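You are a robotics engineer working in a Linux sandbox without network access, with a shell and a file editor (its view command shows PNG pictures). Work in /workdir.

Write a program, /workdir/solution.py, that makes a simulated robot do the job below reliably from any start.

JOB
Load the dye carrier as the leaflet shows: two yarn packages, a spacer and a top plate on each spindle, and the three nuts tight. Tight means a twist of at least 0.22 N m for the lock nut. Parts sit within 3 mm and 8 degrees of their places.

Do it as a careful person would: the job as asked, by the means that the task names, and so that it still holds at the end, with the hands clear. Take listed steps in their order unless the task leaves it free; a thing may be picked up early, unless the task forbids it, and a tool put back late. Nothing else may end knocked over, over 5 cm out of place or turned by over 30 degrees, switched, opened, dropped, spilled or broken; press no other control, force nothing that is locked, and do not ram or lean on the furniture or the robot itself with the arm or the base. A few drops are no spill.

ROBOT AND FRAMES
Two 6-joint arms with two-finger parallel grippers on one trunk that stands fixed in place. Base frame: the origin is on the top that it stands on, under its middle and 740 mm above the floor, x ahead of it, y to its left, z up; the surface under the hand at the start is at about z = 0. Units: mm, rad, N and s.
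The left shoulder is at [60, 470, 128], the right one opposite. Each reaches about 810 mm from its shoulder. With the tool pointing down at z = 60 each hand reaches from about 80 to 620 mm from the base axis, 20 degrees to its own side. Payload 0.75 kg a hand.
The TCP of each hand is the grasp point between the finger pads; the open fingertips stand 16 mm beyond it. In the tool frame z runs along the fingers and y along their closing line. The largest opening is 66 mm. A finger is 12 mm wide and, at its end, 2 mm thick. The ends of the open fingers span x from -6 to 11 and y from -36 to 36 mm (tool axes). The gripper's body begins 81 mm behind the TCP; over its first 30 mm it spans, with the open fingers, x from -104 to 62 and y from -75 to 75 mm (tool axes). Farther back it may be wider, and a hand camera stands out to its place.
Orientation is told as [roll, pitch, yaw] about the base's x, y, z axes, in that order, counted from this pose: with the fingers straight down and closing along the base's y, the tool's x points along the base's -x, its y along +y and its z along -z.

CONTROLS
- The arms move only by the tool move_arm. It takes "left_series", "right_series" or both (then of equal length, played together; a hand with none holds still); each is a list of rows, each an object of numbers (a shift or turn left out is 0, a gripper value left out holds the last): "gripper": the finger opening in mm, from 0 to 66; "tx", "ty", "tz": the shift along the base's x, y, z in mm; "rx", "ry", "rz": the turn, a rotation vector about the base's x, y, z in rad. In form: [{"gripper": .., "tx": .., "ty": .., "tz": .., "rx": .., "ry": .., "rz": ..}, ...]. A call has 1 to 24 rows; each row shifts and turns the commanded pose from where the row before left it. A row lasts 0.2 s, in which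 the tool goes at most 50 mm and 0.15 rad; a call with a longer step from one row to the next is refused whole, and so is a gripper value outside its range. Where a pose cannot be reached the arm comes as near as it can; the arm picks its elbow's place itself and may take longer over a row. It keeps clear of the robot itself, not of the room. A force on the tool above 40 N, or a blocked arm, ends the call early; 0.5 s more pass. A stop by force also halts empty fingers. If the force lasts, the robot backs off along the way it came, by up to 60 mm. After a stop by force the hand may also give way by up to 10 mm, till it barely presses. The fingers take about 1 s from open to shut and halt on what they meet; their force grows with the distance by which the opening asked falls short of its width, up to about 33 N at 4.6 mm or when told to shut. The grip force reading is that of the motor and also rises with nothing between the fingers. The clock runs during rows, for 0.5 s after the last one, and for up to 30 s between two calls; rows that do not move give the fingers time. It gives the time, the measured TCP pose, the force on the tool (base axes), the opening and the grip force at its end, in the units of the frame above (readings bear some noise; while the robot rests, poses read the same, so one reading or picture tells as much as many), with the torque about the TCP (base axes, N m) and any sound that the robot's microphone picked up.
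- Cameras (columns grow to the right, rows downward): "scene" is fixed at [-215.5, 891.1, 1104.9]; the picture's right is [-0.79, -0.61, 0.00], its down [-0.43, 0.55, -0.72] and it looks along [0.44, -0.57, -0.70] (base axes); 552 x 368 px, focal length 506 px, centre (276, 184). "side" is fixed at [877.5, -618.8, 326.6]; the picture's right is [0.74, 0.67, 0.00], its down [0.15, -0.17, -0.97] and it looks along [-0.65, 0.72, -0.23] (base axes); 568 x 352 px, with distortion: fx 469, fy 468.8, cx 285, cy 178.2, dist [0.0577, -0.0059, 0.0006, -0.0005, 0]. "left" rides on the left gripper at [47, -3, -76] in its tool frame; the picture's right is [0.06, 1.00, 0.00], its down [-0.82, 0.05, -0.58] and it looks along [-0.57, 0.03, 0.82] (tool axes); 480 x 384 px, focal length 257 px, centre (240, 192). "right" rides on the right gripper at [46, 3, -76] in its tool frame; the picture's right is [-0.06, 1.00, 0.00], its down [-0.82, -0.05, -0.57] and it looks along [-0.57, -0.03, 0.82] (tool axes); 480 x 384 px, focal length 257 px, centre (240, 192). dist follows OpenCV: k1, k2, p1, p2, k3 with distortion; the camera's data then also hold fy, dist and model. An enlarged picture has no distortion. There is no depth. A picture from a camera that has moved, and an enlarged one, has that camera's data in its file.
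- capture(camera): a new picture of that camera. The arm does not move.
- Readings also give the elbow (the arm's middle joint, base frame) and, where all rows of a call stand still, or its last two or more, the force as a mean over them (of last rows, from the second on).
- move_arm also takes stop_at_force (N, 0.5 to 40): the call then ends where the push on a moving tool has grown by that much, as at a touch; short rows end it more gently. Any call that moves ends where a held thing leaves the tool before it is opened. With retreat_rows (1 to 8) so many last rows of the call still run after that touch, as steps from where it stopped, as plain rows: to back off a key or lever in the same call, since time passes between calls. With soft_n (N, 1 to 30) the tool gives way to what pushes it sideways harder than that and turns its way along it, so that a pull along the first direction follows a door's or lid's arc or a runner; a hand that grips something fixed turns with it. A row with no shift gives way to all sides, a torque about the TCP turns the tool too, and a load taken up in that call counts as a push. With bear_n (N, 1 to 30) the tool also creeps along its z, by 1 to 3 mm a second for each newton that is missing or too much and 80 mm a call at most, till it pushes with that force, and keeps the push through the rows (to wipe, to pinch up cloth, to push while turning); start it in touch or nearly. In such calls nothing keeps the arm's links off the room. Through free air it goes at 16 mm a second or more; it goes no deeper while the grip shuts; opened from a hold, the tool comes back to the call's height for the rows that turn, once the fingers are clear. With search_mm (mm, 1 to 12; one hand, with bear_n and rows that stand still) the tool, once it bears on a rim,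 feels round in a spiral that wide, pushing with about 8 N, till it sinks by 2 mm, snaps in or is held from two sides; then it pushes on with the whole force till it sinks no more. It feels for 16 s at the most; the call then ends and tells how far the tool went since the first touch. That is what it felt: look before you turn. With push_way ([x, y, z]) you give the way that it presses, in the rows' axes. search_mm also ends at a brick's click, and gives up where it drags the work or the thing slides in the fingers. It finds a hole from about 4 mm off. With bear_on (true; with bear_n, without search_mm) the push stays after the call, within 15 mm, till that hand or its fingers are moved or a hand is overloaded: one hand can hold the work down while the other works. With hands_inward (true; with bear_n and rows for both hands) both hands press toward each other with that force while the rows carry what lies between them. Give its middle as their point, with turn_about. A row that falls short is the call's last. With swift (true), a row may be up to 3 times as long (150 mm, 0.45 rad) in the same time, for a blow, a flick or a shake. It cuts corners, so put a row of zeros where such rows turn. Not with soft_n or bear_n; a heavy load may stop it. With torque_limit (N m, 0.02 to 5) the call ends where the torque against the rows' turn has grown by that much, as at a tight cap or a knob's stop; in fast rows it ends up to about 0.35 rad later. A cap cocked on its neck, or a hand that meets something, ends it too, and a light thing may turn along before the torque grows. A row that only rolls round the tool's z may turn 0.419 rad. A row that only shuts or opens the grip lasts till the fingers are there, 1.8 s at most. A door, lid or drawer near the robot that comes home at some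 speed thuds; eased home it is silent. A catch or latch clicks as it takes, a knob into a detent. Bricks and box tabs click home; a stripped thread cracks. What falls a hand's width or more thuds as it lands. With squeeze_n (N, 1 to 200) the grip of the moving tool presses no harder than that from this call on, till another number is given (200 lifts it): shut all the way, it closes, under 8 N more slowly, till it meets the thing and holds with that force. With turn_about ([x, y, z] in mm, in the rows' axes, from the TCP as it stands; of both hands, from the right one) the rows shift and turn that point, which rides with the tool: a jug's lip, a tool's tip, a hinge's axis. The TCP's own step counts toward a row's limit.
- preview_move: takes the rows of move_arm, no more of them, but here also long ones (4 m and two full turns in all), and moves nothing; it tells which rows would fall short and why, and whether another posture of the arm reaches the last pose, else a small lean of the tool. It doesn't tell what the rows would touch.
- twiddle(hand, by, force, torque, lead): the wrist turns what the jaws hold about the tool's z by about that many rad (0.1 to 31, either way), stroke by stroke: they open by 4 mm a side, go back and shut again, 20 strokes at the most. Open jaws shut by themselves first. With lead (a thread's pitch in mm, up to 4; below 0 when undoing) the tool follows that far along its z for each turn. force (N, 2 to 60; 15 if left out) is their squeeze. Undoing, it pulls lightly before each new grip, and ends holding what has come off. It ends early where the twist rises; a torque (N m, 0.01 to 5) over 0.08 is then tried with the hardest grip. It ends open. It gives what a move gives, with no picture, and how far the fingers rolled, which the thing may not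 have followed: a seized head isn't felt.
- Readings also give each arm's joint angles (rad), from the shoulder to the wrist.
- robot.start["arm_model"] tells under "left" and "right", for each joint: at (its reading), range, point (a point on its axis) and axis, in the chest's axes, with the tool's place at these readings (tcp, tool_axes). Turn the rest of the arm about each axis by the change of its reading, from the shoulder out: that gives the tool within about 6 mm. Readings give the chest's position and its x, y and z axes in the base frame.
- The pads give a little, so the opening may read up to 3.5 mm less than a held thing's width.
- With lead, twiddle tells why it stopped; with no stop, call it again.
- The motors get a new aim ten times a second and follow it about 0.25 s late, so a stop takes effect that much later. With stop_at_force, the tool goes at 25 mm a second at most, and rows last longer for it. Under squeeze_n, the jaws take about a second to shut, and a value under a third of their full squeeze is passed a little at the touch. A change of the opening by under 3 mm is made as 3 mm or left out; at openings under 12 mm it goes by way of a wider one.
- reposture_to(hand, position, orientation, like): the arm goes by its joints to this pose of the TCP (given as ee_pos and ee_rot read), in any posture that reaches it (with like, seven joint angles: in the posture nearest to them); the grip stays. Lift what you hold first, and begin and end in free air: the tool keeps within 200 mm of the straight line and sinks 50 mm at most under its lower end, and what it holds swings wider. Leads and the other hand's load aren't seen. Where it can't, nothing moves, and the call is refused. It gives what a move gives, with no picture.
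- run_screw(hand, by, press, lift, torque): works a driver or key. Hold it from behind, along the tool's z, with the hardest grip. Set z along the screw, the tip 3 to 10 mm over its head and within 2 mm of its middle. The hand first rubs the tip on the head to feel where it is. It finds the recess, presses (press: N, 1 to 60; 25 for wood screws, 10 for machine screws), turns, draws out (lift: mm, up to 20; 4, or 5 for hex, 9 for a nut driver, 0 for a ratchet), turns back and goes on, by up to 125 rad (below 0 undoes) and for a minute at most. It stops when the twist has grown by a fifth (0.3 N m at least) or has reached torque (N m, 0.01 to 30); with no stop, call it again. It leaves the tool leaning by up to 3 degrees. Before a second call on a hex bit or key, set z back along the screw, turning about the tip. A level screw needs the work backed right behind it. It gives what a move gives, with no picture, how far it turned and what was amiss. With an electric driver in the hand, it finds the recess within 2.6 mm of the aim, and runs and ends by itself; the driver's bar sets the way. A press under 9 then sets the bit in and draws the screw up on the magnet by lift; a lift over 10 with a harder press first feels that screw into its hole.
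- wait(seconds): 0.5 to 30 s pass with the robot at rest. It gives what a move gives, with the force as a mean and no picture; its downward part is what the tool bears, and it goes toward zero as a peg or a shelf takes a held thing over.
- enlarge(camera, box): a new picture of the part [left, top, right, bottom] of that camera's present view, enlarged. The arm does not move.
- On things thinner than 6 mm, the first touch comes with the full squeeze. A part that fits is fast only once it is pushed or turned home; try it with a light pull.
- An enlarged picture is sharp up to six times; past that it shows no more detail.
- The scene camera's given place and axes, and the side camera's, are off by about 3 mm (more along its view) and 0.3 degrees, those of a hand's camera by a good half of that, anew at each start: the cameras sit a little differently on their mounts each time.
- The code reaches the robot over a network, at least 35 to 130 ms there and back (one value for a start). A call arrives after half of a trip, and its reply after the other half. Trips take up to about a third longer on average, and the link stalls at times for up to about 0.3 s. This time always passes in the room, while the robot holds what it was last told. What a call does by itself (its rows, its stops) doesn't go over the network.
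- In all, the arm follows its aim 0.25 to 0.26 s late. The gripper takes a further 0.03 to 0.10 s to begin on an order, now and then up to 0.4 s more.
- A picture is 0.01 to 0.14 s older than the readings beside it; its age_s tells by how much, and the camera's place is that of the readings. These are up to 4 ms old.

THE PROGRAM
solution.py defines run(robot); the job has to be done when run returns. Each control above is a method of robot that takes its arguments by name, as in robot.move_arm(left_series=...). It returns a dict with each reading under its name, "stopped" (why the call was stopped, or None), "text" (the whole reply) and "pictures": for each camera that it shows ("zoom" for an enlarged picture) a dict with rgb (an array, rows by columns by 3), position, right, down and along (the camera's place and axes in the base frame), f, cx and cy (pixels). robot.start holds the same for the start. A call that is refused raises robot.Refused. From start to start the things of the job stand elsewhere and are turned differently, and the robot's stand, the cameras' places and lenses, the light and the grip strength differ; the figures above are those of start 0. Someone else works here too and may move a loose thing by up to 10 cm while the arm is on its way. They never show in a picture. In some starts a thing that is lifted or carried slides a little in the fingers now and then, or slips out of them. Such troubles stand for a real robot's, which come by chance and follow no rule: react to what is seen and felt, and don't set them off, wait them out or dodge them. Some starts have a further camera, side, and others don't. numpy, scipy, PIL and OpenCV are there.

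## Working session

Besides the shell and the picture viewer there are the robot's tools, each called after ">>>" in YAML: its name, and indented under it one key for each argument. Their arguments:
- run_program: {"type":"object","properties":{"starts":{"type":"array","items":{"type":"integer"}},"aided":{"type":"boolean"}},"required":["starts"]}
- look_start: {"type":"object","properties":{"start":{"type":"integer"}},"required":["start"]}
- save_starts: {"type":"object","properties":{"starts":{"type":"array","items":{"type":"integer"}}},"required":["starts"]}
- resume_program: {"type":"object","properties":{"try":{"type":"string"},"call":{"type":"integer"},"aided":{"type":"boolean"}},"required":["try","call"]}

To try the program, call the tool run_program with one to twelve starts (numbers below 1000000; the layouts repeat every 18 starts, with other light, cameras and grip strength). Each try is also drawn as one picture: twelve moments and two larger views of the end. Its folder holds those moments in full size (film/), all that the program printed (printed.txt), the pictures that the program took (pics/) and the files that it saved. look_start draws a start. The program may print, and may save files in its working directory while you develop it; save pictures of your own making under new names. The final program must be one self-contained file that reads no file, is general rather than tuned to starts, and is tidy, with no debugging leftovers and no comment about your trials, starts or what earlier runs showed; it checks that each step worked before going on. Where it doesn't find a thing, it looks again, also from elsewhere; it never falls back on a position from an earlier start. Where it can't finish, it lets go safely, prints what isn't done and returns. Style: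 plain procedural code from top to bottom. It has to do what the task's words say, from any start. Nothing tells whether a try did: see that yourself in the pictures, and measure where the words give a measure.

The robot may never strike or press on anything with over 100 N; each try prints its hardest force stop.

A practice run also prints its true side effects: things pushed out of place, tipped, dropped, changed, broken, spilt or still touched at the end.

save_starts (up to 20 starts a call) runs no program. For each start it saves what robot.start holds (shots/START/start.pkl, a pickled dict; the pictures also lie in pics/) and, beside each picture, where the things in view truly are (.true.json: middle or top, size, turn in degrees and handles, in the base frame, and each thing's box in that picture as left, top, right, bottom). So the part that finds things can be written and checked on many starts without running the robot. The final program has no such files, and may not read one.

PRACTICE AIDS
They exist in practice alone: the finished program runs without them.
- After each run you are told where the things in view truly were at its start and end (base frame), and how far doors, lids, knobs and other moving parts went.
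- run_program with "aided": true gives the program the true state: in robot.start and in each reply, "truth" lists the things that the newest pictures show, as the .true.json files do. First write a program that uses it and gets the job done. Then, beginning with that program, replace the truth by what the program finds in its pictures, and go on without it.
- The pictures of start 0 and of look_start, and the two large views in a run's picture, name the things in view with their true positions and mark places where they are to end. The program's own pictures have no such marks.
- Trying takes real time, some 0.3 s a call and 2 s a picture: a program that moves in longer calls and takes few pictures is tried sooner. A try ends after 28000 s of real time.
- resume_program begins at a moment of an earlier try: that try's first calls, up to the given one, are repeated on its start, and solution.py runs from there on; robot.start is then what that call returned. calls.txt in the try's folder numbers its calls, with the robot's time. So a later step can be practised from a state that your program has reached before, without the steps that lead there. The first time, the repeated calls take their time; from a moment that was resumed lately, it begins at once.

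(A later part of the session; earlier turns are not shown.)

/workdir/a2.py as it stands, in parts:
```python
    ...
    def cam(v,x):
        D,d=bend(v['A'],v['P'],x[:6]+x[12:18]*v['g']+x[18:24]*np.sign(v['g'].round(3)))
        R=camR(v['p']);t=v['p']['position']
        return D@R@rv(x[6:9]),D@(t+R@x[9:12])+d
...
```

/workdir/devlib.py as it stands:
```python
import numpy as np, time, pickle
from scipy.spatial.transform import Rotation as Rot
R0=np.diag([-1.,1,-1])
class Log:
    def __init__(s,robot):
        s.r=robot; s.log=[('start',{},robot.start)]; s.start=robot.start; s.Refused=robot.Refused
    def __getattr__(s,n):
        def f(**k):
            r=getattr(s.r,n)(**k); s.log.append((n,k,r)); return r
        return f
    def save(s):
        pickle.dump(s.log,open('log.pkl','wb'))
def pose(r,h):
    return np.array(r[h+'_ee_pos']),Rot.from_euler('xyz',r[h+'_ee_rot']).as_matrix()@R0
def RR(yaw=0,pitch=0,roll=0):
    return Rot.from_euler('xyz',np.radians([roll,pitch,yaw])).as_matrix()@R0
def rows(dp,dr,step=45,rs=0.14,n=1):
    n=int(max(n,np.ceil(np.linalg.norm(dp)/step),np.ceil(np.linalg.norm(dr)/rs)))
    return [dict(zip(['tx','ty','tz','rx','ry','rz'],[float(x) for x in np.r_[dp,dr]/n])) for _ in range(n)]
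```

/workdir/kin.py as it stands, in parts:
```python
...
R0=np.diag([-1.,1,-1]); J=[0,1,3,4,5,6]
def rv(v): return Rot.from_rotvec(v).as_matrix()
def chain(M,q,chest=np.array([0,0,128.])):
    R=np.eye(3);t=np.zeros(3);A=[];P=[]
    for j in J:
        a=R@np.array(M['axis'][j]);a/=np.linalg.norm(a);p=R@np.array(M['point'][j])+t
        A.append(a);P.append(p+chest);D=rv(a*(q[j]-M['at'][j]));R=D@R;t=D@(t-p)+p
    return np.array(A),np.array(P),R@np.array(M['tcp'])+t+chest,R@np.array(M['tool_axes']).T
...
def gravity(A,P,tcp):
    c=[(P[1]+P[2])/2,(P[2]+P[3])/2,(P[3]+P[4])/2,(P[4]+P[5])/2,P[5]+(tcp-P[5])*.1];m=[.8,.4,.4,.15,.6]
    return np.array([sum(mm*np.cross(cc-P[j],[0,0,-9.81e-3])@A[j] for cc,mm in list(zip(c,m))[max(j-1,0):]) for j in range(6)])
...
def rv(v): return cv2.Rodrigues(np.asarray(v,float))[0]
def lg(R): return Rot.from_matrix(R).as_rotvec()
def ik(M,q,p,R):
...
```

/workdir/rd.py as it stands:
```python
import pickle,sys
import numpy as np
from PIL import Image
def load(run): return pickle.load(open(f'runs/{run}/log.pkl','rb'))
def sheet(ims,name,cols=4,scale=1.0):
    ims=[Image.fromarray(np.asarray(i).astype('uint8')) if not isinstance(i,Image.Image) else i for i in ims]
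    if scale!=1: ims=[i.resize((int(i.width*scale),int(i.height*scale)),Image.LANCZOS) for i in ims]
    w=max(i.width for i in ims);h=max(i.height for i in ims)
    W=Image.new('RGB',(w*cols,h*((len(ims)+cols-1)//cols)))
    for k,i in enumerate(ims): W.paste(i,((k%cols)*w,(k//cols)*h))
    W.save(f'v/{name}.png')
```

>>> run_program:
  starts: [6,5]

```text
start 6: the program ran to its end; ended at 57 s after 62 calls; force stops 0; side effects: none; picture: runs/005_start6/film.png
truly, at the start (base frame, mm): dye carrier middle [319.0, 83.0, 90.0], turned -3.0 degrees; cotton package middle [401.0, 420.0, 35.0], turned -93.0 degrees; spacer middle [335.0, -80.0, 10.0], turned -90.0 degrees; polyester package middle [281.0, 427.0, 27.0], turned -93.0 degrees; top plate middle [417.0, -80.0, 12.0], turned -90.0 degrees; cotton package middle [241.0, 344.0, 35.0], turned 142.0 degrees; spacer middle [335.0, -160.0, 10.0], turned -90.0 degrees; polyester package middle [221.0, 246.0, 29.0], turned -99.0 degrees; top plate middle [417.0, -160.0, 12.0], turned -90.0 degrees; cotton package middle [425.0, 259.0, 35.0], turned -3.0 degrees; spacer middle [335.0, -240.0, 10.0], turned -90.0 degrees; polyester package middle [304.0, 236.0, 28.0], turned 96.0 degrees; top plate middle [417.0, -240.0, 12.0], turned -90.0 degrees; lock nut middle [253.0, -80.0, 13.0], turned -90.0 degrees; lock nut middle [280.0, -231.0, 13.0], turned 13.0 degrees; lock nut middle [204.0, -355.0, 8.0], turned 55.0 degrees
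truly, at the end (base frame, mm): dye carrier middle [319.0, 83.0, 90.0], turned -3.0 degrees; cotton package middle [401.0, 420.0, 35.0], turned -93.0 degrees; spacer middle [335.0, -80.0, 10.0], turned -90.0 degrees; polyester package middle [281.0, 427.0, 27.0], turned -93.0 degrees; top plate middle [417.0, -80.0, 12.0], turned -90.0 degrees; cotton package middle [241.0, 344.0, 35.0], turned 142.0 degrees; spacer middle [335.0, -160.0, 10.0], turned -90.0 degrees; polyester package middle [221.0, 246.0, 29.0], turned -99.0 degrees; top plate middle [417.0, -160.0, 12.0], turned -90.0 degrees; cotton package middle [425.0, 259.0, 35.0], turned -3.0 degrees; spacer middle [335.0, -240.0, 10.0], turned -90.0 degrees; polyester package middle [304.0, 236.0, 28.0], turned 96.0 degrees; top plate middle [417.0, -240.0, 12.0], turned -90.0 degrees; lock nut middle [253.0, -80.0, 13.0], turned -90.0 degrees; lock nut middle [280.0, -231.0, 13.0], turned 13.0 degrees; lock nut middle [204.0, -355.0, 8.0], turned 55.0 degrees

start 5: the program ran to its end; ended at 62 s after 62 calls; force stops 0; side effects: none; picture: runs/005_start5/film.png
truly, at the start (base frame, mm): dye carrier middle [412.0, -5.0, 90.0], turned -100.0 degrees; cotton package middle [410.0, 372.0, 36.0], turned -37.0 degrees; spacer middle [385.0, -180.0, 10.0], turned -90.0 degrees; polyester package middle [236.0, 387.0, 24.0], turned 133.0 degrees; top plate middle [467.0, -180.0, 12.0], turned -90.0 degrees; cotton package middle [237.0, 274.0, 32.0], turned 32.0 degrees; spacer middle [385.0, -260.0, 10.0], turned -90.0 degrees; polyester package middle [450.0, 267.0, 27.0], turned -92.0 degrees; top plate middle [467.0, -260.0, 12.0], turned -90.0 degrees; cotton package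 middle [406.0, 197.0, 35.0], turned 83.0 degrees; spacer middle [354.0, -354.0, 10.0], turned 127.0 degrees; polyester package middle [486.0, 179.0, 27.0], turned -2.0 degrees; top plate middle [467.0, -340.0, 12.0], turned -90.0 degrees; lock nut middle [243.0, -256.0, 10.0], turned -149.0 degrees; lock nut middle [326.0, -163.0, 13.0], turned -11.0 degrees; lock nut middle [196.0, -399.0, 8.0], turned -141.0 degrees
truly, at the end (base frame, mm): dye carrier middle [412.0, -5.0, 90.0], turned -100.0 degrees; cotton package middle [410.0, 372.0, 36.0], turned -37.0 degrees; spacer middle [385.0, -180.0, 10.0], turned -90.0 degrees; polyester package middle [236.0, 387.0, 24.0], turned 133.0 degrees; top plate middle [467.0, -180.0, 12.0], turned -90.0 degrees; cotton package middle [237.0, 274.0, 32.0], turned 32.0 degrees; spacer middle [385.0, -260.0, 10.0], turned -90.0 degrees; polyester package middle [450.0, 267.0, 27.0], turned -92.0 degrees; top plate middle [467.0, -260.0, 12.0], turned -90.0 degrees; cotton package middle [406.0, 197.0, 35.0], turned 83.0 degrees; spacer middle [354.0, -354.0, 10.0], turned 127.0 degrees; polyester package middle [486.0, 179.0, 27.0], turned -2.0 degrees; top plate middle [467.0, -340.0, 12.0], turned -90.0 degrees; lock nut middle [243.0, -256.0, 10.0], turned -149.0 degrees; lock nut middle [326.0, -163.0, 13.0], turned -11.0 degrees; lock nut middle [196.0, -399.0, 8.0], turned -141.0 degrees
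```

```bash
cd /workdir; cat runs/005_start*/printed.txt | head -30; cat > a4.py <<'E'
from rd import *
from kin import *
np.set_printoptions(suppress=True,linewidth=200,precision=1,sign=' ')
for run in ('005_start6','005_start5'):
    D=pickle.load(open(f'runs/{run}/id.pkl','rb'))
    print(run)
    for i,(qc,q,f,t) in enumerate(D):
        if run[-1]=='5' and not (i%31 in (3,5,8,12,15,20,25,26,27,28,29,30)): continue
        print('%2d'%i,' | '.join(' '.join('%4d'%x for x in np.round((np.array(q[h])-qc[h])[J]*1000))+'  F'+' '.join('%5.1f'%x for x in f[h][:3]) for h in ('left','right')))
E
python3 a4.py
```

```text
005_start6
 0   -6   14   -2   16    8  -12  F  2.6  -4.5   2.1 |   -2    4   -5    6   10   -3  F  3.9   4.5  -0.3
 1   -9    5    7   14    6  -15  F  0.7   0.9  -2.2 |   -7   -5    6    4    2  -11  F  1.3   0.7  -1.8
 2  -11   -4   11   16   -1  -18  F -1.2   2.9  -2.3 |   -7  -14   13    1    0   -5  F -1.4  -2.2  -2.8
 3   -9  -11    8   16    5  -16  F -1.5   3.5  -2.5 |   -7  -23   13    1    6   -8  F -3.1  -3.4  -1.0
 4   -8  -12    8   11    3  -13  F -1.2   3.8  -2.1 |   -6  -31   17    2    1   -3  F -3.5  -2.9  -1.6
 5   -8  -12   12   10    0  -12  F -1.4   4.1  -2.4 |   -6  -27   14    0    3   -6  F -3.0  -4.4  -2.2
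 6   -4   -3    1   20   10   -8  F -0.8   0.8   0.3 |   -2  -18    5    7    9   -2  F  1.4   0.6   0.9
 7   -2    6   -6   20   13   -7  F  1.2  -3.2   2.1 |    0   -9   -4    5   13   -2  F  1.3   2.5   1.1
 8   -6   15   -3   27    8  -20  F  1.4  -4.2   2.1 |   -4    0   -1   13   11   -3  F  4.3   3.9   1.5
 9   -6   20   -8   25   15  -20  F  2.7  -4.5   1.9 |   -4    0    1   13    7   -9  F  4.3   3.7   0.4
10   -8   17   -5   28    9  -23  F  3.2  -3.7   1.9 |   -4    0   -3   11   14   -6  F  3.2   5.0   0.0
11   -6   18   -4   24    7  -22  F  3.4  -4.7   2.2 |   -4    2   -5   13   17   -9  F  4.3   4.2   0.4
12   -9   21   -9   35   14  -26  F  2.5  -5.0   1.9 |   -4   -3    2   13    8  -11  F  3.5   4.7   0.2
13   -4   15   -4   27    9  -20  F  2.4  -4.1   1.5 |   -2   -1   -2   12   13   -7  F  3.3   4.5  -0.5
14   -7   20  -10   31   15  -24  F  1.4  -4.4   1.2 |   -5   -1   -4   14   16  -14  F  4.2   3.1   0.6
15   -6   17   -8   29   13  -20  F  3.0  -4.9   1.5 |   -5    0   -4   15   16  -15  F  3.5   3.9   0.7
16  -13    8    3   22    1  -26  F  1.6  -1.5  -0.5 |   -9   -9    6    5    2  -11  F  2.0   2.0  -1.0
17  -11   -1    5   20    7  -25  F  0.0   0.5  -0.8 |   -7  -18   14    4    8   -8  F -1.8  -2.2  -2.5
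18  -13  -10    7   21    5  -24  F -2.8   3.3  -2.6 |   -9  -27   17    6    1  -15  F -3.4  -3.4  -2.4
19  -11  -14    7   19    4  -24  F -2.4   3.4  -2.8 |   -7  -28   12    1    7   -7  F -3.0  -3.6  -1.2
20  -11  -14   11   19    2  -23  F -2.2   3.5  -2.9 |  -11  -28   14    4    7  -11  F -3.3  -3.5  -2.4
21  -11  -11    4   18    4  -22  F -1.9   3.9  -2.8 |   -9  -26   13    3    7   -7  F -3.9  -3.4  -2.4
22  -11  -13    8   16    1  -21  F -2.3   3.4  -2.4 |   -6  -30   17    1    4   -8  F -3.2  -2.6  -1.1
23  -11  -13   10   18    1  -23  F -1.1   3.7  -2.9 |   -6  -30   13    0    6   -2  F -3.5  -4.2  -2.5
24  -11  -13   10   17    1  -20  F -1.8   3.9  -2.1 |  -11  -29   15    5    6  -10  F -4.2  -3.3  -1.6
25  -13  -14   12   19   -2  -23  F -1.8   3.9  -3.2 |   -7  -33   19    2   -1  -11  F -4.2  -3.9  -1.6
26   -4   17   -8   32   12  -20  F  2.3  -3.8   1.5 |   -4    0   -4   12   18  -12  F  3.5   3.9   1.0
27   -9  -14   15   10   -7  -16  F -2.4   4.1  -2.1 |   -7  -31   17   -3    4   -8  F -3.5  -3.5  -1.6
28   -7   19  -10   29   13  -21  F  3.1  -4.3   2.0 |   -2   -2   -1    8   16   -8  F  4.2   4.4   0.2
29  -13  -14    9   23    2  -25  F -1.5   4.5  -2.8 |   -7  -31   21    2    0  -10  F -4.5  -3.7  -2.0
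30  -11  -12    9   23    6  -23  F -1.8   3.4  -2.1 |   -7  -30   20    8    0  -10  F -3.2  -3.4  -1.1
31    0   -5    4    5   -2   -9  F  3.4  -2.3   0.2 |  -10  -10    6   33   19  -23  F -4.1  -3.9  -2.6
32   -3  -14   15    0   -2   -7  F -0.5  -0.4  -1.2 |  -14  -11    6   29   14  -26  F -2.2  -4.5  -3.4
33   -9  -23   12    6    1  -10  F -3.0   2.3  -0.9 |  -12  -13    6   24    9  -22  F -3.2  -4.0  -1.6
34   -5  -27   14   -1    0   -9  F -2.7   3.0  -2.7 |  -14  -11    8   28   11  -28  F -2.6  -4.8  -2.5
35   -7  -27   12    3    0   -6  F -2.7   2.9  -1.7 |  -12   -8    2   23   16  -24  F -2.8  -4.6  -3.1
36   -3  -29   16   -1   -1   -6  F -2.1   3.3  -1.9 |  -12  -13    9   20    8  -21  F -3.0  -5.2  -3.3
37    2  -16    3    8    7    1  F  1.1  -2.1   0.7 |   -5   -3   -2   26   20  -13  F -1.9  -2.7  -1.2
38   -2   -7   -2   13    9    0  F  1.5  -2.0   1.6 |   -5    6  -11   26   25  -18  F  1.0   2.1   0.5
39    0    2   -4    7   12    1  F  3.7  -3.2   1.1 |   -7   15  -13   35   23  -25  F  2.0   4.5   2.3
40    0   -2   -1    5    8   -3  F  3.4  -3.5   0.6 |   -8   23  -13   29   22  -23  F  3.6   4.8   1.9
41   -5    4   -5   14   13   -6  F  3.7  -2.9   0.5 |   -5   19  -12   29   19  -23  F  2.6   5.1   2.6
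42   -7    1    0   14    8  -10  F  4.5  -3.0   0.4 |  -10   21  -14   36   20  -31  F  3.4   4.8   2.3
43   -2    3   -3   10   11   -2  F  3.3  -3.4   0.7 |   -8   16   -9   37   18  -32  F  3.3   4.5   2.9
44   -2    3   -2   12    9   -8  F  3.3  -2.6   1.0 |   -8   20  -12   37   23  -32  F  3.3   5.2   2.7
45   -2    5   -6   11   12   -2  F  3.6  -3.1   1.1 |   -5   19  -13   30   18  -23  F  4.2   5.5   2.5
46   -3    0   -3   13   12  -10  F  2.8  -2.9   1.3 |   -7   21  -16   37   26  -29  F  3.2   4.7   1.5
47  -10   -9    6   10    5  -12  F  0.2  -0.6  -2.1 |  -12   10   -7   28   16  -33  F  0.8   2.0  -1.7
48  -10  -18   14    6   -1  -15  F -1.4   2.3  -2.7 |  -12    1    2   27   15  -32  F -1.7  -2.9  -2.0
49   -3  -27   16    1   -1   -6  F -3.1   3.0  -1.8 |  -12   -8    5   29   10  -28  F -1.3  -3.3  -3.0
50   -7  -25   11    3    4  -12  F -3.5   2.1  -2.0 |  -10  -12    9   25    6  -24  F -2.4  -4.0  -2.4
51   -7  -24   11    2    1   -6  F -3.2   2.5  -2.3 |  -10   -9    4   22   14  -23  F -2.9  -4.7  -3.1
52  -10  -24   11    5    3  -14  F -3.4   3.3  -1.3 |  -10  -12    8   21    7  -21  F -3.0  -4.7  -2.7
53   -7  -26   15    0    0   -4  F -3.5   1.8  -2.1 |  -10  -11    6   26   10  -24  F -3.3  -3.2  -3.5
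54   -9  -28   14    2    0  -11  F -2.5   2.9  -2.7 |  -12   -9    5   28   14  -26  F -2.4  -4.2  -2.6
55   -5  -25   10    1    2   -1  F -3.2   1.1  -1.9 |  -12  -11    9   23    7  -24  F -4.2  -4.7  -2.4
56  -10  -27   12    5    2   -9  F -3.5   1.8  -0.9 |  -10  -12    7   20   11  -20  F -1.7  -4.0  -3.1
57   -3    0   -4   13   14  -11  F  4.0  -2.1   0.3 |  -10   26  -22   44   30  -32  F  4.1   5.8   2.9
58   -5  -24   11    3    2   -6  F -3.6   2.1  -2.0 |  -12  -10    7   28    8  -27  F -3.3  -4.0  -2.6
59    2    0   -3    9   14   -1  F  4.1  -3.4   1.1 |  -10   23  -18   47   23  -37  F  3.3   4.3   1.7
60   -7  -31   15    0    1  -13  F -2.7   2.8  -1.8 |  -12   -9    1   22   14  -25  F -2.7  -3.0  -3.8
61   -7  -27   11    3    5   -8  F -3.2   1.9  -1.0 |  -12   -7   -1   26   15  -27  F -2.5  -3.0  -2.2
005_start5
 3  -16  -12    6   23    8  -29  F -2.5   3.0  -2.8 |   -4  -21   24   -4  -10   -8  F -2.3  -3.1  -3.5
 5  -15  -13    3   20   14  -28  F -2.6   3.1  -3.1 |   -4  -23   19   -3   -4   -1  F -3.2  -4.1  -2.2
 8   -9   14  -12   27   17  -21  F  3.7  -4.2   1.5 |   -2    6   -6    8   12   -3  F  3.3   3.2   0.7
12  -11   19  -16   35   25  -26  F  3.1  -4.9   2.3 |   -2   10   -4    7   10   -2  F  4.2   4.5   0.3
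15  -11   18  -15   34   22  -30  F  3.4  -5.2   1.4 |   -2    4    3    7    2   -6  F  3.9   4.0   1.1
20  -13  -13    4   25   11  -28  F -2.8   3.7  -3.5 |   -7  -27   21    1   -5  -10  F -4.7  -4.0  -1.2
25  -15  -13    1   24   16  -26  F -2.1   4.5  -2.7 |   -4  -23   16   -2   -1   -1  F -2.9  -3.6  -1.8
26   -9   19  -17   34   22  -25  F  2.8  -4.1   2.2 |    2    9   -4    8   11    1  F  4.7   4.0   0.3
27  -15  -15    1   17   12  -26  F -2.5   4.5  -2.2 |   -7  -26   21   -3   -6   -4  F -3.6  -4.5  -1.5
28  -11   21  -20   39   26  -27  F  3.1  -4.4   2.2 |    2    8   -1    8   11   -3  F  4.5   5.6   0.3
29  -18  -12    2   26   11  -35  F -1.4   4.1  -1.9 |   -7  -29   23   -1   -5  -11  F -4.2  -3.8  -0.9
30  -16  -10    0   28   13  -33  F -3.0   3.6  -3.0 |   -7  -27   20    2    0  -11  F -3.0  -3.1  -1.0
34   -9  -30   13    4    5   -7  F -3.4   2.6  -1.4 |   -8   -7    9   18    5  -22  F -3.9  -4.0  -2.5
36  -10  -31   12    5    4   -9  F -3.9   2.7  -2.0 |   -9   -9   10   18    8  -22  F -2.8  -3.8  -4.4
39   -7   -4   -8   14   19  -10  F  3.4  -3.9   1.3 |   -7   18  -12   30   19  -25  F  3.1   3.6   1.7
43  -12    3   -8   19   16  -14  F  4.7  -3.4   1.0 |   -7   30  -11   34   18  -27  F  3.2   4.6   1.4
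46  -10    4  -10   16   19  -15  F  3.8  -3.3   1.8 |   -7   24   -7   33    9  -26  F  4.8   5.1   3.5
51  -12  -27   10    5    8  -13  F -2.7   2.4  -1.2 |   -8  -11   14   19    0  -21  F -3.7  -4.6  -3.0
56  -10  -27   10    5    9  -11  F -3.6   2.8  -1.5 |   -9  -11   13   16    1  -19  F -3.2  -4.1  -3.5
57   -5    0   -9   16   21  -10  F  4.1  -3.7   1.0 |   -7   25  -14   37   23  -26  F  4.3   5.5   2.7
58  -12  -32   13    5    2  -13  F -3.3   2.3  -1.4 |   -9  -14   15   14    1  -21  F -3.6  -5.2  -4.0
59   -2   -2   -9   16   19   -6  F  3.4  -2.3   1.2 |  -10   25  -10   44   14  -33  F  4.0   4.6   2.7
60  -10  -33   12    3    6  -16  F -3.2   2.4  -2.8 |  -12  -13   17   22   -2  -33  F -2.2  -3.9  -3.0
61  -10  -29    7    9   12  -13  F -3.5   1.3  -1.2 |  -12  -11   14   24    0  -31  F -2.8  -4.7  -2.6
```

```bash
cd /workdir; cat > mot0.py <<'E'
np.set_printoptions(suppress=True,linewidth=200,precision=1)
DB=np.array([.0025,.0155,.0095,.005,.005,.002])
S={}
def init(robot,cal):
    S.update(robot=robot,last=robot.start,AM=robot.start['arm_model'],cal={h:np.radians(cal[h]) for h in cal},s={h:np.zeros(6) for h in cal})
def Q(h): return np.array(S['last'][h+'_joint angles'])
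def tq(h,q,sg=1):
    q=q.copy();q[J]+=sg*S['cal'][h];return q
def tpose(h): return chain(S['AM'][h],tq(h,Q(h)))[2:]
def call(n,**k):
    r=getattr(S['robot'],n)(**k)
    if 'left_ee_pos' in r: S['last']=r
    return r
def go(h,p,R=None,step=40,grip=None,tail=1,**k):
    M=S['AM'][h];p0,Ra=tpose(h);R=Ra if R is None else R;p=np.array(p,float);w=lg(R@Ra.T)
    n=int(max(1,np.ceil(np.linalg.norm(p-p0)/min(step,33)),np.ceil(np.linalg.norm(w)/.11)))
    q=Q(h);s=S['s'][h].copy();qq=q.copy();qq[J]+=DB*s;_,_,c,C=chain(M,qq);rs=[]
    for i in range(1,n+1):
        qn=tq(h,ik(M,tq(h,q),p0+(p-p0)*i/n,rv(w*i/n)@Ra),-1);d=(qn-q)[J]
        s=np.where(np.abs(d)>.0012/n,np.sign(d),s);q=qn;qq=q.copy();qq[J]+=DB*s
        _,_,c2,C2=chain(M,qq);rs+=rows(c2-c,lg(C2@C.T),49,.149);c,C=c2,C2
    if grip is not None: rs[0]['gripper']=grip
    rs+=[{}]*tail
    for i in range(0,len(rs),24):
        r=call('move_arm',**{h+'_series':rs[i:i+24]},**k)
        if r['stopped'] or 'reach' in r['text']: print('!!',r['stopped'],[l for l in r['text'].split('\n') if 'reach' in l]);break
    S['s'][h]=s
    a,B=tpose(h);print('go',h,p,'err',a-p,np.degrees(lg(B@R.T)),r[h+'_ft_force'])
    return r
def grip(h,w,**k):
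    r=call('move_arm',**{h+'_series':[{'gripper':w}]},**k);print('grip',r[h+'_gripper_width'],r[h+'_grip_force']);return r
def extra(r): return [l for l in r['text'].split('\n') if not any(l.startswith(a) for a in ('left_','right_','chest','t:')) and 'allow a turn' not in l]
def true(name,near):
    r=call('capture',camera='scene')
    T=[t for t in r['truth'] if name in t['name']]
    return min(T,key=lambda t:np.linalg.norm(np.array(t['centre'])-near))
CAL6={'left':[0.91,-1.8,2.15,1.42,-4.28,-1.91],'right':[0.62,-0.13,0.43,-0.96,-0.87,1.69]}
E
cat devlib.py kin.py mot0.py > solution.py; cat >> solution.py <<'E'
def run(robot):
    robot=Log(robot);init(robot,CAL6);h='left'
    try:
        go('right',[300,-280,260],RR())
        R=RR(-70);sp=np.array([267.2,56.6,0])
        go(h,[240,40,235],R);go(h,[253,-70,150],R);go(h,[253,-80,60],R);go(h,[253,-80,27],R,step=10);go(h,[253,-80,27],R)
        call('capture',camera=h);grip(h,0);call('capture',camera=h)
        go(h,[253,-80,60],R,step=15);print(true('nut',tpose(h)[0]),tpose(h)[0]);go(h,[245,-50,150],R);go(h,[240,10,225],R);go(h,sp+[0,0,215],R)
        for i in range(3):
            t=true('nut',tpose(h)[0]);print(t,tpose(h)[0])
            go(h,tpose(h)[0]+sp+[0,0,192]-t['centre'],R)
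        call('capture',camera=h);call('enlarge',camera='scene',box=[330,150,422,211])
        r=go(h,tpose(h)[0]+[0,0,-14],R,step=3,stop_at_force=5);print(true('nut',tpose(h)[0]),tpose(h)[0])
        call('enlarge',camera='scene',box=[330,150,422,211])
        r=call('move_arm',left_series=[{}]*5,bear_n=4,search_mm=5);print(extra(r));print(true('nut',tpose(h)[0]),tpose(h)[0])
        call('enlarge',camera='scene',box=[330,150,422,211])
        for by in (3,6,31,31,31):
            r=call('twiddle',hand=h,by=by,force=15,torque=.3,lead=1.5);print(r['t'],extra(r),r[h+'_ft_force']);print(true('nut',tpose(h)[0]),tpose(h)[0])
            call('enlarge',camera='scene',box=[330,150,422,211])
        print(true('carrier',sp))
    finally: robot.save()
E
```

```text
(no output)
```

>>> run_program:
  starts: [6]
  aided: true

```text
start 6: the program ran to its end; ended at 299 s after 44 calls; force stops 0; side effects: none; picture: runs/006_start6/film.png
truly, at the start (base frame, mm): dye carrier middle [319.0, 83.0, 90.0], turned -3.0 degrees; cotton package middle [401.0, 420.0, 35.0], turned -93.0 degrees; spacer middle [335.0, -80.0, 10.0], turned -90.0 degrees; polyester package middle [281.0, 427.0, 27.0], turned -93.0 degrees; top plate middle [417.0, -80.0, 12.0], turned -90.0 degrees; cotton package middle [241.0, 344.0, 35.0], turned 142.0 degrees; spacer middle [335.0, -160.0, 10.0], turned -90.0 degrees; polyester package middle [221.0, 246.0, 29.0], turned -99.0 degrees; top plate middle [417.0, -160.0, 12.0], turned -90.0 degrees; cotton package middle [425.0, 259.0, 35.0], turned -3.0 degrees; spacer middle [335.0, -240.0, 10.0], turned -90.0 degrees; polyester package middle [304.0, 236.0, 28.0], turned 96.0 degrees; top plate middle [417.0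, -240.0, 12.0], turned -90.0 degrees; lock nut middle [253.0, -80.0, 13.0], turned -90.0 degrees; lock nut middle [280.0, -231.0, 13.0], turned 13.0 degrees; lock nut middle [204.0, -355.0, 8.0], turned 55.0 degrees
truly, at the end (base frame, mm): dye carrier middle [314.0, 83.0, 90.0], turned -6.0 degrees; cotton package middle [401.0, 420.0, 35.0], turned -93.0 degrees; spacer middle [335.0, -80.0, 10.0], turned -90.0 degrees; polyester package middle [281.0, 427.0, 27.0], turned -93.0 degrees; top plate middle [417.0, -80.0, 12.0], turned -90.0 degrees; cotton package middle [241.0, 344.0, 35.0], turned 142.0 degrees; spacer middle [335.0, -160.0, 10.0], turned -90.0 degrees; polyester package middle [221.0, 246.0, 29.0], turned -99.0 degrees; top plate middle [417.0, -160.0, 12.0], turned -90.0 degrees; cotton package middle [425.0, 259.0, 35.0], turned -3.0 degrees; spacer middle [335.0, -240.0, 10.0], turned -90.0 degrees; polyester package middle [304.0, 236.0, 28.0], turned 96.0 degrees; top plate middle [417.0, -240.0, 12.0], turned -90.0 degrees; lock nut middle [261.0, 59.0, 167.0], turned -99.0 degrees; lock nut middle [280.0, -231.0, 13.0], turned 13.0 degrees; lock nut middle [204.0, -355.0, 8.0], turned 55.0 degrees
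56.6 217.3]
go left [265.4  58.2 200.3] err [2.5 1.1 0.9] [-0.  -0.4  0.2] [4.3, -7.0, 2.2]
{'name': 'lock nut', 'centre': [270.0, 58.0, 193.0], 'size': [30.0, 30.0, 15.0], 'yaw': -89.0, 'tilt': 0, 'foot_top_z': [185.0, 201.0]} [267.9  59.4 201.2]
go left [265.1  58.  200.2] err [-1.6  0.6 -0.8] [-0.1  0.2  0.1] [0.8, -1.1, 1.0]
{'name': 'lock nut', 'centre': [265.0, 56.0, 191.0], 'size': [30.0, 30.0, 15.0], 'yaw': -89.0, 'tilt': 0, 'foot_top_z': [183.0, 198.0]} [263.5  58.6 199.4]
go left [265.7  59.2 200.4] err [ 1.1 -0.2  3.5] [-0.  -0.3  0.2] [-3.6, 5.4, -2.9]
!! stopped in row 6 (left hand): the force on the tool changed by as much as was asked; the commanded pose now lies on the row's line, as far along as the tool got []
go left [266.9  59.  189.9] err [-1.6  0.4 -4.9] [ 0.   0.4 -0.1] [-1.8, 1.0, -5.3]
{'name': 'lock nut', 'centre': [267.0, 57.0, 176.0], 'size': [30.0, 30.0, 15.0], 'yaw': -89.0, 'tilt': 0, 'foot_top_z': [169.0, 184.0]} [265.3  59.4 185. ]
['the left tool went since the first touch: [-2.5, -1.3, -0.6]']
{'name': 'lock nut', 'centre': [264.0, 56.0, 176.0], 'size': [30.0, 30.0, 15.0], 'yaw': -87.0, 'tilt': 0, 'foot_top_z': [169.0, 184.0]} [263.   58.9 184.5]
77.1 ['fingers rolled: 3.002', 'strokes: 3'] [0.7, -2.0, 0.2]
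{'name': 'lock nut', 'centre': [264.0, 56.0, 176.0], 'size': [30.0, 30.0, 15.0], 'yaw': 104.0, 'tilt': 0, 'foot_top_z': [168.0, 183.0]} [264.1  57.4 186.3]
108.1 ['fingers rolled: 6.004', 'strokes: 4'] [2.3, -2.0, 1.1]
{'name': 'lock nut', 'centre': [264.0, 56.0, 174.0], 'size': [30.0, 30.0, 15.0], 'yaw': 125.0, 'tilt': 0, 'foot_top_z': [167.0, 182.0]} [262.6  57.4 182.9]
168.9 ['fingers rolled: 11.31', 'strokes: 7'] [-1.3, 2.9, -1.3]
{'name': 'lock nut', 'centre': [262.0, 58.0, 172.0], 'size': [30.0, 30.0, 15.0], 'yaw': -156.0, 'tilt': 0, 'foot_top_z': [164.0, 179.0]} [262.   58.6 172.6]
230.4 ['fingers rolled: 11.886', 'strokes: 5'] [0.0, 0.4, -0.8]
{'name': 'lock nut', 'centre': [262.0, 58.0, 169.0], 'size': [30.0, 30.0, 15.0], 'yaw': -108.0, 'tilt': 0, 'foot_top_z': [161.0, 176.0]} [261.6  59.5 162.7]
298.2 ['fingers rolled: 5.637', 'strokes: 4', 'stopped: the twist at the wrist rose to the torque asked for'] [-1.5, 3.2, -0.9]
{'name': 'lock nut', 'centre': [261.0, 59.0, 167.0], 'size': [30.0, 30.0, 15.0], 'yaw': -99.0, 'tilt': 0, 'foot_top_z': [160.0, 175.0]} [261.4  60.7 149.8]
{'name': 'dye carrier', 'centre': [314.0, 83.0, 90.0], 'size': [188.0, 188.0, 180.0], 'yaw': -6.0, 'tilt': 0, 'foot_top_z': [0.0, 180.0]}
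```

```bash
cd /workdir; head -20 runs/006_start6/printed.txt; python3 -c "
from rd import *
L=load('006_start6')
sheet([r['pictures'][c]['rgb'] for n,k,r in L[1:] for c in r['pictures'] if c!='scene'],'a',4)
"
```

```text
go right [ 300. -280.  260.] err [-1.5 -0.9  3.9] [ 0.5  0.5 -0.1] [3.8, 2.8, 3.3]
go left [240.  40. 235.] err [ 2.6  0.1 -3.2] [0.4 1.  0.4] [-2.6, 7.1, -3.7]
go left [253. -70. 150.] err [-12.7  29.2 -45.1] [6.3 2.3 0. ] [-2.7, 7.5, -1.9]
go left [253. -80.  60.] err [-1.2  1.6 -3. ] [0.  0.1 0.3] [-3.2, 9.5, 0.1]
go left [253. -80.  27.] err [-1.1  1.3 -2.6] [0.5 0.3 0.1] [0.6, -0.6, 2.1]
go left [253. -80.  27.] err [-0.9  0.7 -3.5] [ 0.3  0.2 -0. ] [-1.1, 2.4, -2.0]
grip 28.4 33.4
go left [253. -80.  60.] err [ 0.8 -1.  -3.1] [ 0.3 -0.1  0.2] [-2.7, 7.6, -2.7]
{'name': 'lock nut', 'centre': [255.0, -80.0, 46.0], 'size': [30.0, 30.0, 15.0], 'yaw': -89.0, 'tilt': 0, 'foot_top_z': [39.0, 54.0]} [253.8 -81.   56.9]
go left [245. -50. 150.] err [-0.8 -5.   3.2] [-0.3  0.3  0. ] [-0.4, 0.8, -4.4]
go left [240.  10. 225.] err [ 2.6 -2.   2.8] [ 0.2 -0.1 -0.2] [3.3, -8.8, 2.0]
go left [267.2  56.6 215. ] err [-1.   0.   2.3] [-0.6  0.2 -0. ] [3.1, -7.5, 1.6]
{'name': 'lock nut', 'centre': [268.0, 55.0, 209.0], 'size': [30.0, 30.0, 15.0], 'yaw': -89.0, 'tilt': 1, 'foot_top_z': [201.0, 217.0]} [266.2  56.6 217.3]
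go left [265.4  58.2 200.3] err [2.5 1.1 0.9] [-0.  -0.4  0.2] [4.3, -7.0, 2.2]
{'name': 'lock nut', 'centre': [270.0, 58.0, 193.0], 'size': [30.0, 30.0, 15.0], 'yaw': -89.0, 'tilt': 0, 'foot_top_z': [185.0, 201.0]} [267.9  59.4 201.2]
go left [265.1  58.  200.2] err [-1.6  0.6 -0.8] [-0.1  0.2  0.1] [0.8, -1.1, 1.0]
{'name': 'lock nut', 'centre': [265.0, 56.0, 191.0], 'size': [30.0, 30.0, 15.0], 'yaw': -89.0, 'tilt': 0, 'foot_top_z': [183.0, 198.0]} [263.5  58.6 199.4]
go left [265.7  59.2 200.4] err [ 1.1 -0.2  3.5] [-0.  -0.3  0.2] [-3.6, 5.4, -2.9]
!! stopped in row 6 (left hand): the force on the tool changed by as much as was asked; the commanded pose now lies on the row's line, as far along as the tool got []
go left [266.9  59.  189.9] err [-1.6  0.4 -4.9] [ 0.   0.4 -0.1] [-1.8, 1.0, -5.3]
```

View /workdir/v/a.png

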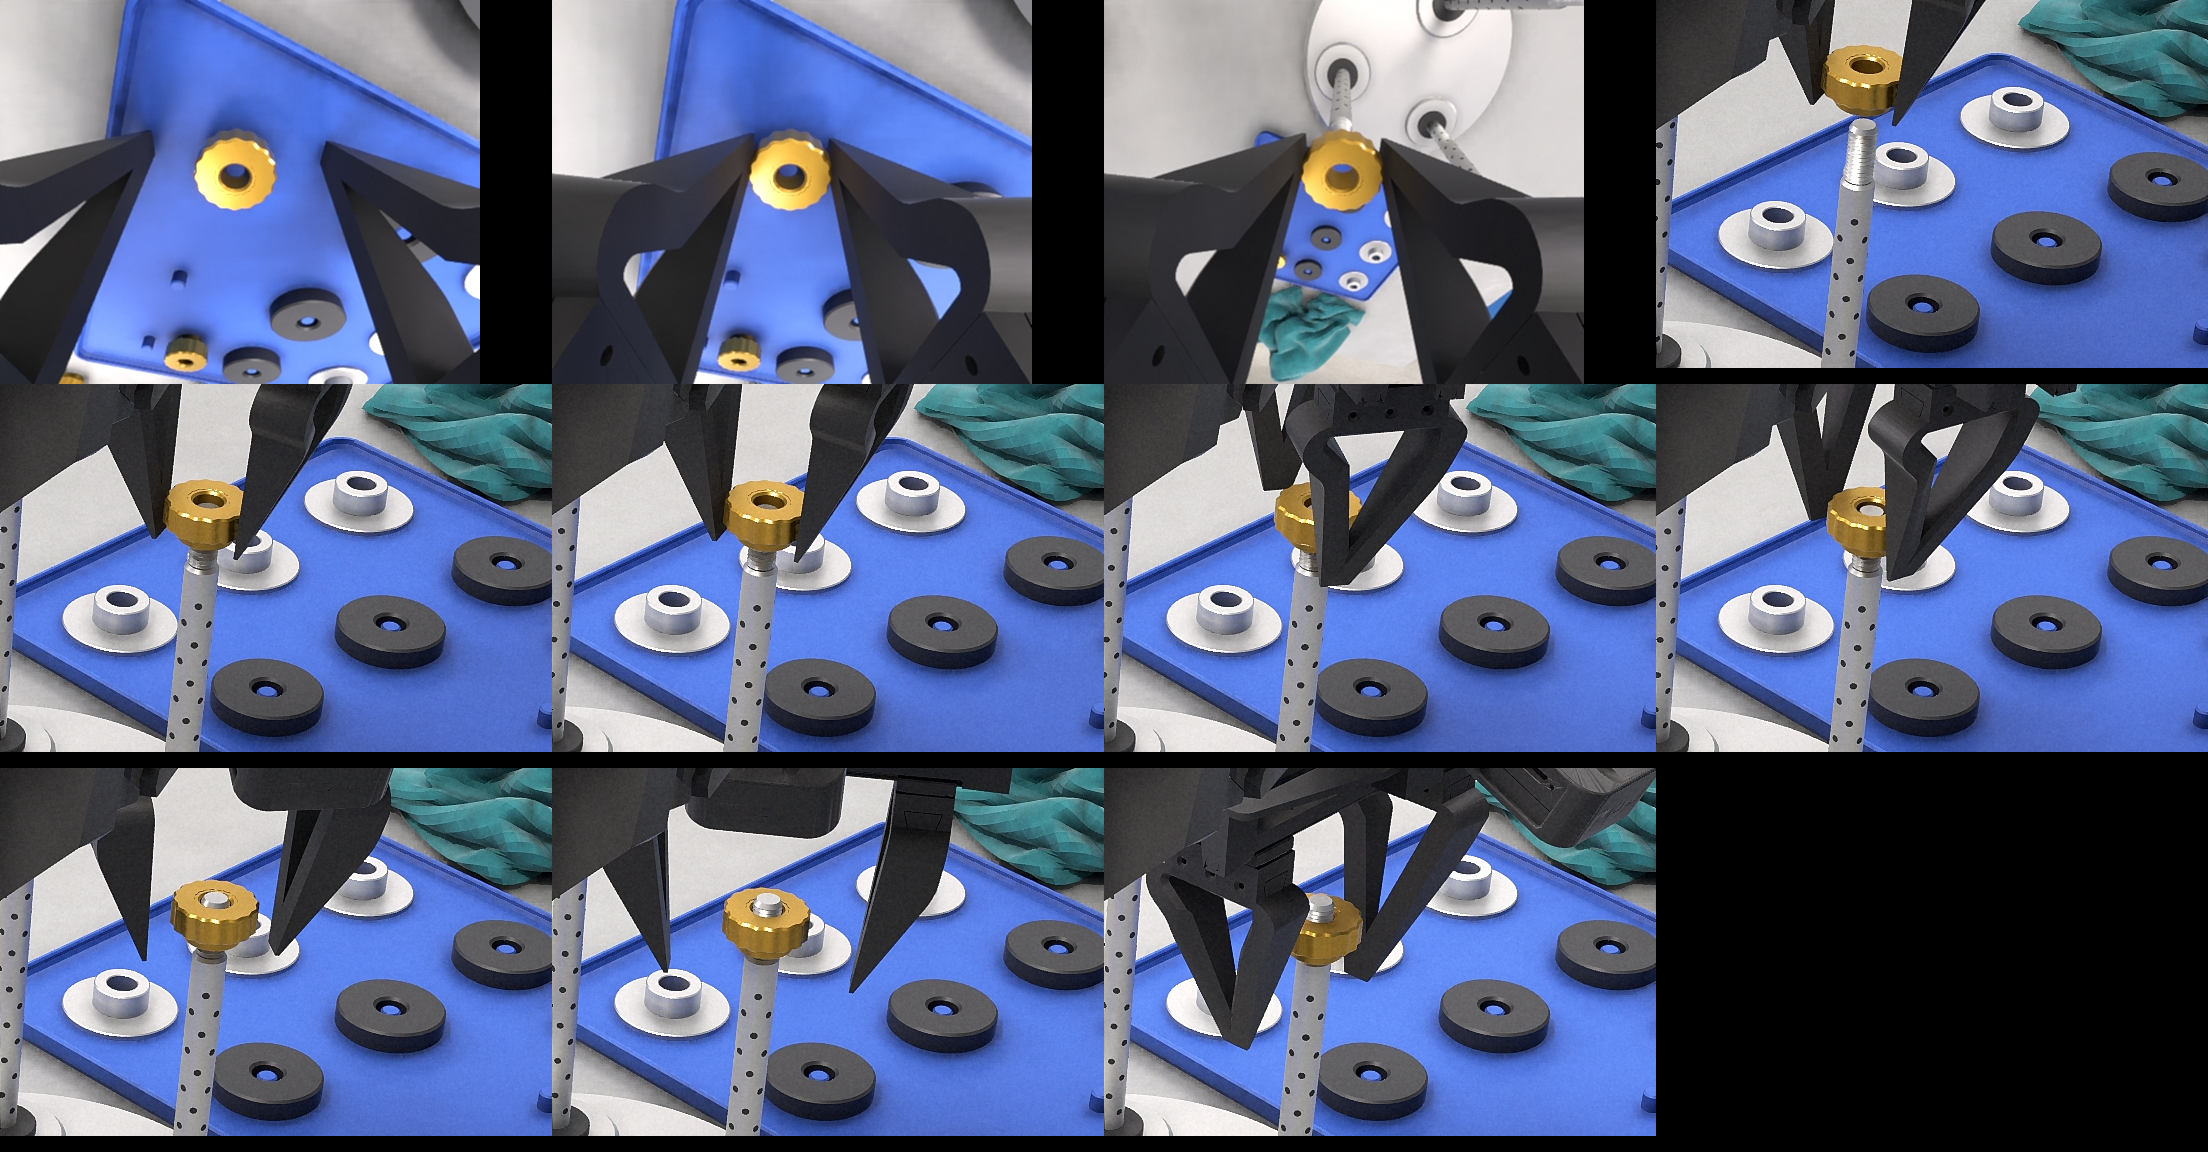

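```bash
cd /workdir; cat > a5.py <<'E'
from rd import *
from kin import *
from devlib import pose
np.set_printoptions(suppress=True,linewidth=200,precision=2,sign=' ')
from scipy.optimize import least_squares
for run in ('005_start6','005_start5','004_start6'):
  L=load(run);AM=L[0][2]['arm_model']
  for h in ('left','right'):
    p,R=pose(L[0][2],h);R=R0.copy();rowsd=[]
    for n,k,r in L[1:]:
        if n=='move_arm' and h+'_series' in k:
            for w in k[h+'_series']:
                p=p+[w.get(a,0) for a in ('tx','ty','tz')];R=rv([w.get(a,0) for a in ('rx','ry','rz')])@R
            if 'reach' in r['text']: break
            q=np.array(r[h+'_joint angles']);qc=ik(AM[h],q,p,R)
            A,P,t,_=chain(AM[h],q);Jm=np.c_[np.cross(A,t-P)/1000,A]
            tau=Jm@np.r_[r[h+'_ft_force'],r[h+'_ft_torque']]
            rowsd.append(((q-qc)[J],tau,np.linalg.inv(Jm.T)[:,:3]/1000,gravity(A,P,t)))
    lag,tau,Ji,g=map(np.array,zip(*rowsd))
    def res(x): return ((lag-Ji@x[:3]-tau*x[3:9]-g*np.r_[0,x[9],x[10],x[11],x[11],0])*1000).ravel()
    s=least_squares(res,np.zeros(12));e=s.fun.reshape(-1,6)
    print(run,h,'p0 off',s.x[:3],'K',1/s.x[3:9],'sag',s.x[9:]*1000,'rms',e.std(0),'mean',e.mean(0),'tau range',np.percentile(tau,10,0),np.percentile(tau,90,0))
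E
python3 a5.py
```

```text
005_start6 left p0 off [ 1.47  0.05  4.34] K [ 157.11  -31.89  201.29   61.41 -183.03   19.34] sag [ 1.04  3.66  0.69] rms [  2.89  10.94   3.02   4.81   3.31   4.41] mean [ 1.27 -0.49  0.11  3.33 -0.84 -0.44] tau range [-0.29 -0.14 -1.59 -0.23 -0.96 -0.04] [ 0.29  0.57  1.73  0.2   0.88  0.04]
005_start6 right p0 off [ 1.09 -1.63  7.03] K [ 146.84  -40.14  206.69   55.97 -216.89  102.4 ] sag [ 2.75  2.57  5.93] rms [  2.49  10.11   3.84   4.38   3.96   3.94] mean [ 2.35 -0.1   0.22  4.16 -0.36 -0.37] tau range [-0.24 -0.24 -1.91 -0.21 -1.09 -0.04] [ 0.36  0.78  2.16  0.17  1.07  0.04]
005_start5 left p0 off [ 1.7   3.13  7.07] K [  93.53  -44.83  202.04   55.01 -203.56   12.76] sag [  2.35   2.15  11.24] rms [  2.89  12.69   4.48   3.97   4.03   4.5 ] mean [ 2.9  -0.75  0.25  7.16 -1.16 -2.24] tau range [-0.14 -0.26 -1.8  -0.15 -1.03 -0.06] [ 0.24  0.65  1.94  0.14  0.99  0.03]
005_start5 right p0 off [ 2.24 -0.45  3.5 ] K [ 213.47  -44.31  208.52   73.22 -212.23   23.99] sag [ 1.43  3.69  4.49] rms [  2.31  12.71   4.81   6.15   4.77   5.82] mean [ 3.29 -0.27  0.3   4.12 -0.68 -0.56] tau range [-0.27 -0.21 -2.15 -0.19 -1.27 -0.04] [ 0.22  0.83  2.21  0.13  1.2   0.04]
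004_start6 left p0 off [-1.14  0.93  5.64] K [ 117.13  -82.53  374.5  -564.03  372.3    12.78] sag [   2.91    0.63 -370.17] rms [  4.29  12.37   4.82   2.94   2.87   3.44] mean [-0.8  -0.07  0.05 -0.92 -1.86  0.4 ] tau range [-0.07 -0.03 -1.41 -0.06 -0.93 -0.03] [ 0.28  0.7   1.71  0.17  1.24  0.04]
004_start6 right p0 off [ 0.57 -0.92  6.9 ] K [  65.89 -439.58  190.94 -195.48 4692.46   21.73] sag [   1.      3.89 -262.06] rms [  2.92  14.89   3.44   1.35   3.07   3.31] mean [ 1.25  0.71  0.04  1.58 -1.27 -1.18] tau range [-0.15 -0.57 -1.98 -0.03 -1.25  0.01] [ 0.15  0.54  1.65  0.09  0.91  0.05]
```

```bash
cd /workdir; cat > a5.py <<'E'
from rd import *
from kin import *
from devlib import pose
np.set_printoptions(suppress=True,linewidth=200,precision=0,sign=' ')
for run in ('005_start6','004_start6'):
  L=load(run);AM=L[0][2]['arm_model']
  for h in ('left','right'):
    p,R=pose(L[0][2],h);R=R0.copy();i=0;p=p+[0,0,3]
    for n,k,r in L[1:]:
        if n=='move_arm' and h+'_series' in k:
            for w in k[h+'_series']:
                p=p+[w.get(a,0) for a in ('tx','ty','tz')];R=rv([w.get(a,0) for a in ('rx','ry','rz')])@R
            if 'reach' in r['text']: break
            q=np.array(r[h+'_joint angles']);qc=ik(AM[h],q,p,R)
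            if run[2]=='4' or i%31 in (14,15,24,25): print(run,h,np.degrees(q[J]),(q-qc)[J]*1000)
            i+=1
E
python3 a5.py
cat devlib.py kin.py mot0.py > solution.py; cat >> solution.py <<'E'
def rep(h,q):
    _,_,p,R=chain(S['AM'][h],q);t=S['last']['t']
    r=call('reposture_to',hand=h,position=p.tolist(),orientation=Rot.from_matrix(R@R0).as_euler('xyz').tolist(),like=q.tolist())
    print('rep %.1f s'%(r['t']-t),np.degrees(q[J]),(Q(h)-q)[J]*1000,extra(r));return r
def run(robot):
    robot=Log(robot);init(robot,CAL6);h='right';M=S['AM'][h]
    try:
        go('left',[250,330,260],RR())
        q=ik(M,Q(h),np.array([300,-200,230.]),RR(50,-30));rep(h,q);rep(h,q)
        q[1]+=.03;rep(h,q);q[1]-=.03;rep(h,q)
        q=ik(M,Q(h),np.array([330,-60,230.]),RR(55,-30));rep(h,q)
        for d in (1.5,1.5,-3,-1.5,-1.3,2.8): q[6]+=d;rep(h,q)
        q=ik(M,Q(h),np.array([300,-200,200.]),RR(0,0));rep(h,q)
        for d in (0,1.0,1.57,1.57):
            q[6]-=d;rep(h,q);call('enlarge',camera='side',box=BOX(robot,[300,-200,290]))
        q[6]+=4.14;rep(h,q)
    finally: robot.save()
def BOX(robot,X):
    p=robot.start['pictures']['side'];Y=np.array([p['right'],p['down'],p['along']])@(np.array(X)-p['position'])
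    u,v=p['cx']+p['f']*Y[0]/Y[2],p['cy']+p['f']*Y[1]/Y[2];s=p['f']*140/Y[2]
    return [int(max(0,u-1.5*s)),int(max(0,v-s)),int(min(p['rgb'].shape[1],u+1.5*s)),int(min(p['rgb'].shape[0],v+s))]
E
```

```text
005_start6 left [ 53.  -8. 100.  -4.  56.   2.] [-1. 23. -5. 16. 13. -9.]
005_start6 left [ 52.  -9. 101.  -5.  56.   2.] [ 0. 20. -3. 14. 11. -5.]
005_start6 left [56. -6. 97.  1. 61.  6.] [-6. -9. 14.  5. -1. -9.]
005_start6 left [56. -5. 97.  2. 62.  7.] [ -8. -10.  16.   7.  -4. -12.]
005_start6 left [ 34. -12. 118.  -2.  72.  33.] [ 2. 14. -4.  5. 10.  5.]
005_start6 left [ 33. -13. 119.  -3.  71.  32.] [ 1.  9. -1.  7. 10. -3.]
005_start6 left [ 37.  -9. 115.   3.  77.  37.] [ -2. -16.  11.  -4.   1.   3.]
005_start6 left [ 37.  -9. 114.   4.  77.  37.] [ -7. -18.  13.   0.   1.  -5.]
005_start6 right [ 41.  -5. 116.  -2.  67.  40.] [-2. 11. -6.  9. 21. -9.]
005_start6 right [ 40.  -5. 116.  -3.  66.  39.] [-2. 12. -6. 10. 21. -9.]
005_start6 right [ 43.  -2. 113.   3.  72.  44.] [ -9. -17.  12.   2.  11.  -7.]
005_start6 right [ 44.  -2. 113.   4.  72.  44.] [ -5. -21.  16.  -1.   4.  -9.]
005_start6 right [51. -5. 99.  1. 50. -6.] [  2.  23. -10.   8.  17.  -3.]
005_start6 right [ 50.  -6. 100.   1.  50.  -7.] [  0.  25. -13.  14.  25.  -8.]
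005_start6 right [53. -3. 96.  6. 55. -3.] [-6. -7. 11.  4.  7. -9.]
005_start6 right [54. -3. 96.  6. 56. -2.] [-4. -8.  8.  2. 11. -5.]
004_start6 left [ 35. -11.  96.   0.  96.  35.] [-0. 17. -7. -3. 11.  1.]
004_start6 left [ 45. -22. 117.   0.  85.  45.] [-5.  6. -6. -3. 11. -2.]
004_start6 left [ 27.  -9. 116.   0.  72.  27.] [  0. -15.  12.  -1.   6.   1.]
004_start6 left [ 23.  -1. 107.   0.  73.  43.] [ -1. -10.  10.   1.   5.  -6.]
004_start6 left [ 23. -23. 132.   1.  72. -17.] [-11.   5.  -6.   9.   9.  -9.]
004_start6 left [ 49. -13. 123.   1.  71. -31.] [ -3. -19.  13.   9.  15.   5.]
004_start6 left [ 41. -12. 117.  -0.  74.  81.] [ 9. -8.  5. -4. 10.  2.]
004_start6 left [ 41. -12.  98.   0.  95.  41.] [ 2. 12.  1. -1.  5.  8.]
004_start6 left [64. 15. 66. -0. 99. 64.] [ 1.  3. -3. -2.  5.  0.]
004_start6 left [60. 18. 64. -0. 97. 60.] [ 8.  2.  1. -3. 10.  6.]
004_start6 left [ 53.  17.  69.   1.  96.   9.] [ 2. 31. -3.  2.  2.  5.]
004_start6 left [ 53.  17.  68.   1.  97. -37.] [-4. 25. -4.  9. 13.  0.]
004_start6 left [ 61.  24.  54.  -1. 103. 106.] [ 3.  1. -3. -9. 13. -1.]
004_start6 right [45. -3. 87.  0. 96. 45.] [  2.  21. -14.   1.  19.   1.]
004_start6 right [53. -4. 96.  0. 88. 53.] [-5. 16. -7.  3. 15. -8.]
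004_start6 right [  52.    8.  100.    0.   72.   52.] [  4. -18.   3.   2.  10.  -0.]
004_start6 right [ 44.  19.  90.   0.  71.  44.] [ -2. -16.  18.   0.   9.  -4.]
004_start6 right [  48.   18.  100.    0.   63.   48.] [-4. 18.  5.  3.  8. -8.]
004_start6 right [  54.    1.  116.    1.   63.   14.] [-6. 11. -5.  5. 13.  3.]
004_start6 right [ 56.   3. 113.   1.  65. -24.] [ -7. -14.  11.   8.  16.  -1.]
004_start6 right [ 55.   7. 105.  -1.  67.  95.] [  2. -17.  18.  -1.   6.  -5.]
004_start6 right [ 54.   5.  79.   0.  98.  55.] [-2. 10.  7.  1. 13.  1.]
```

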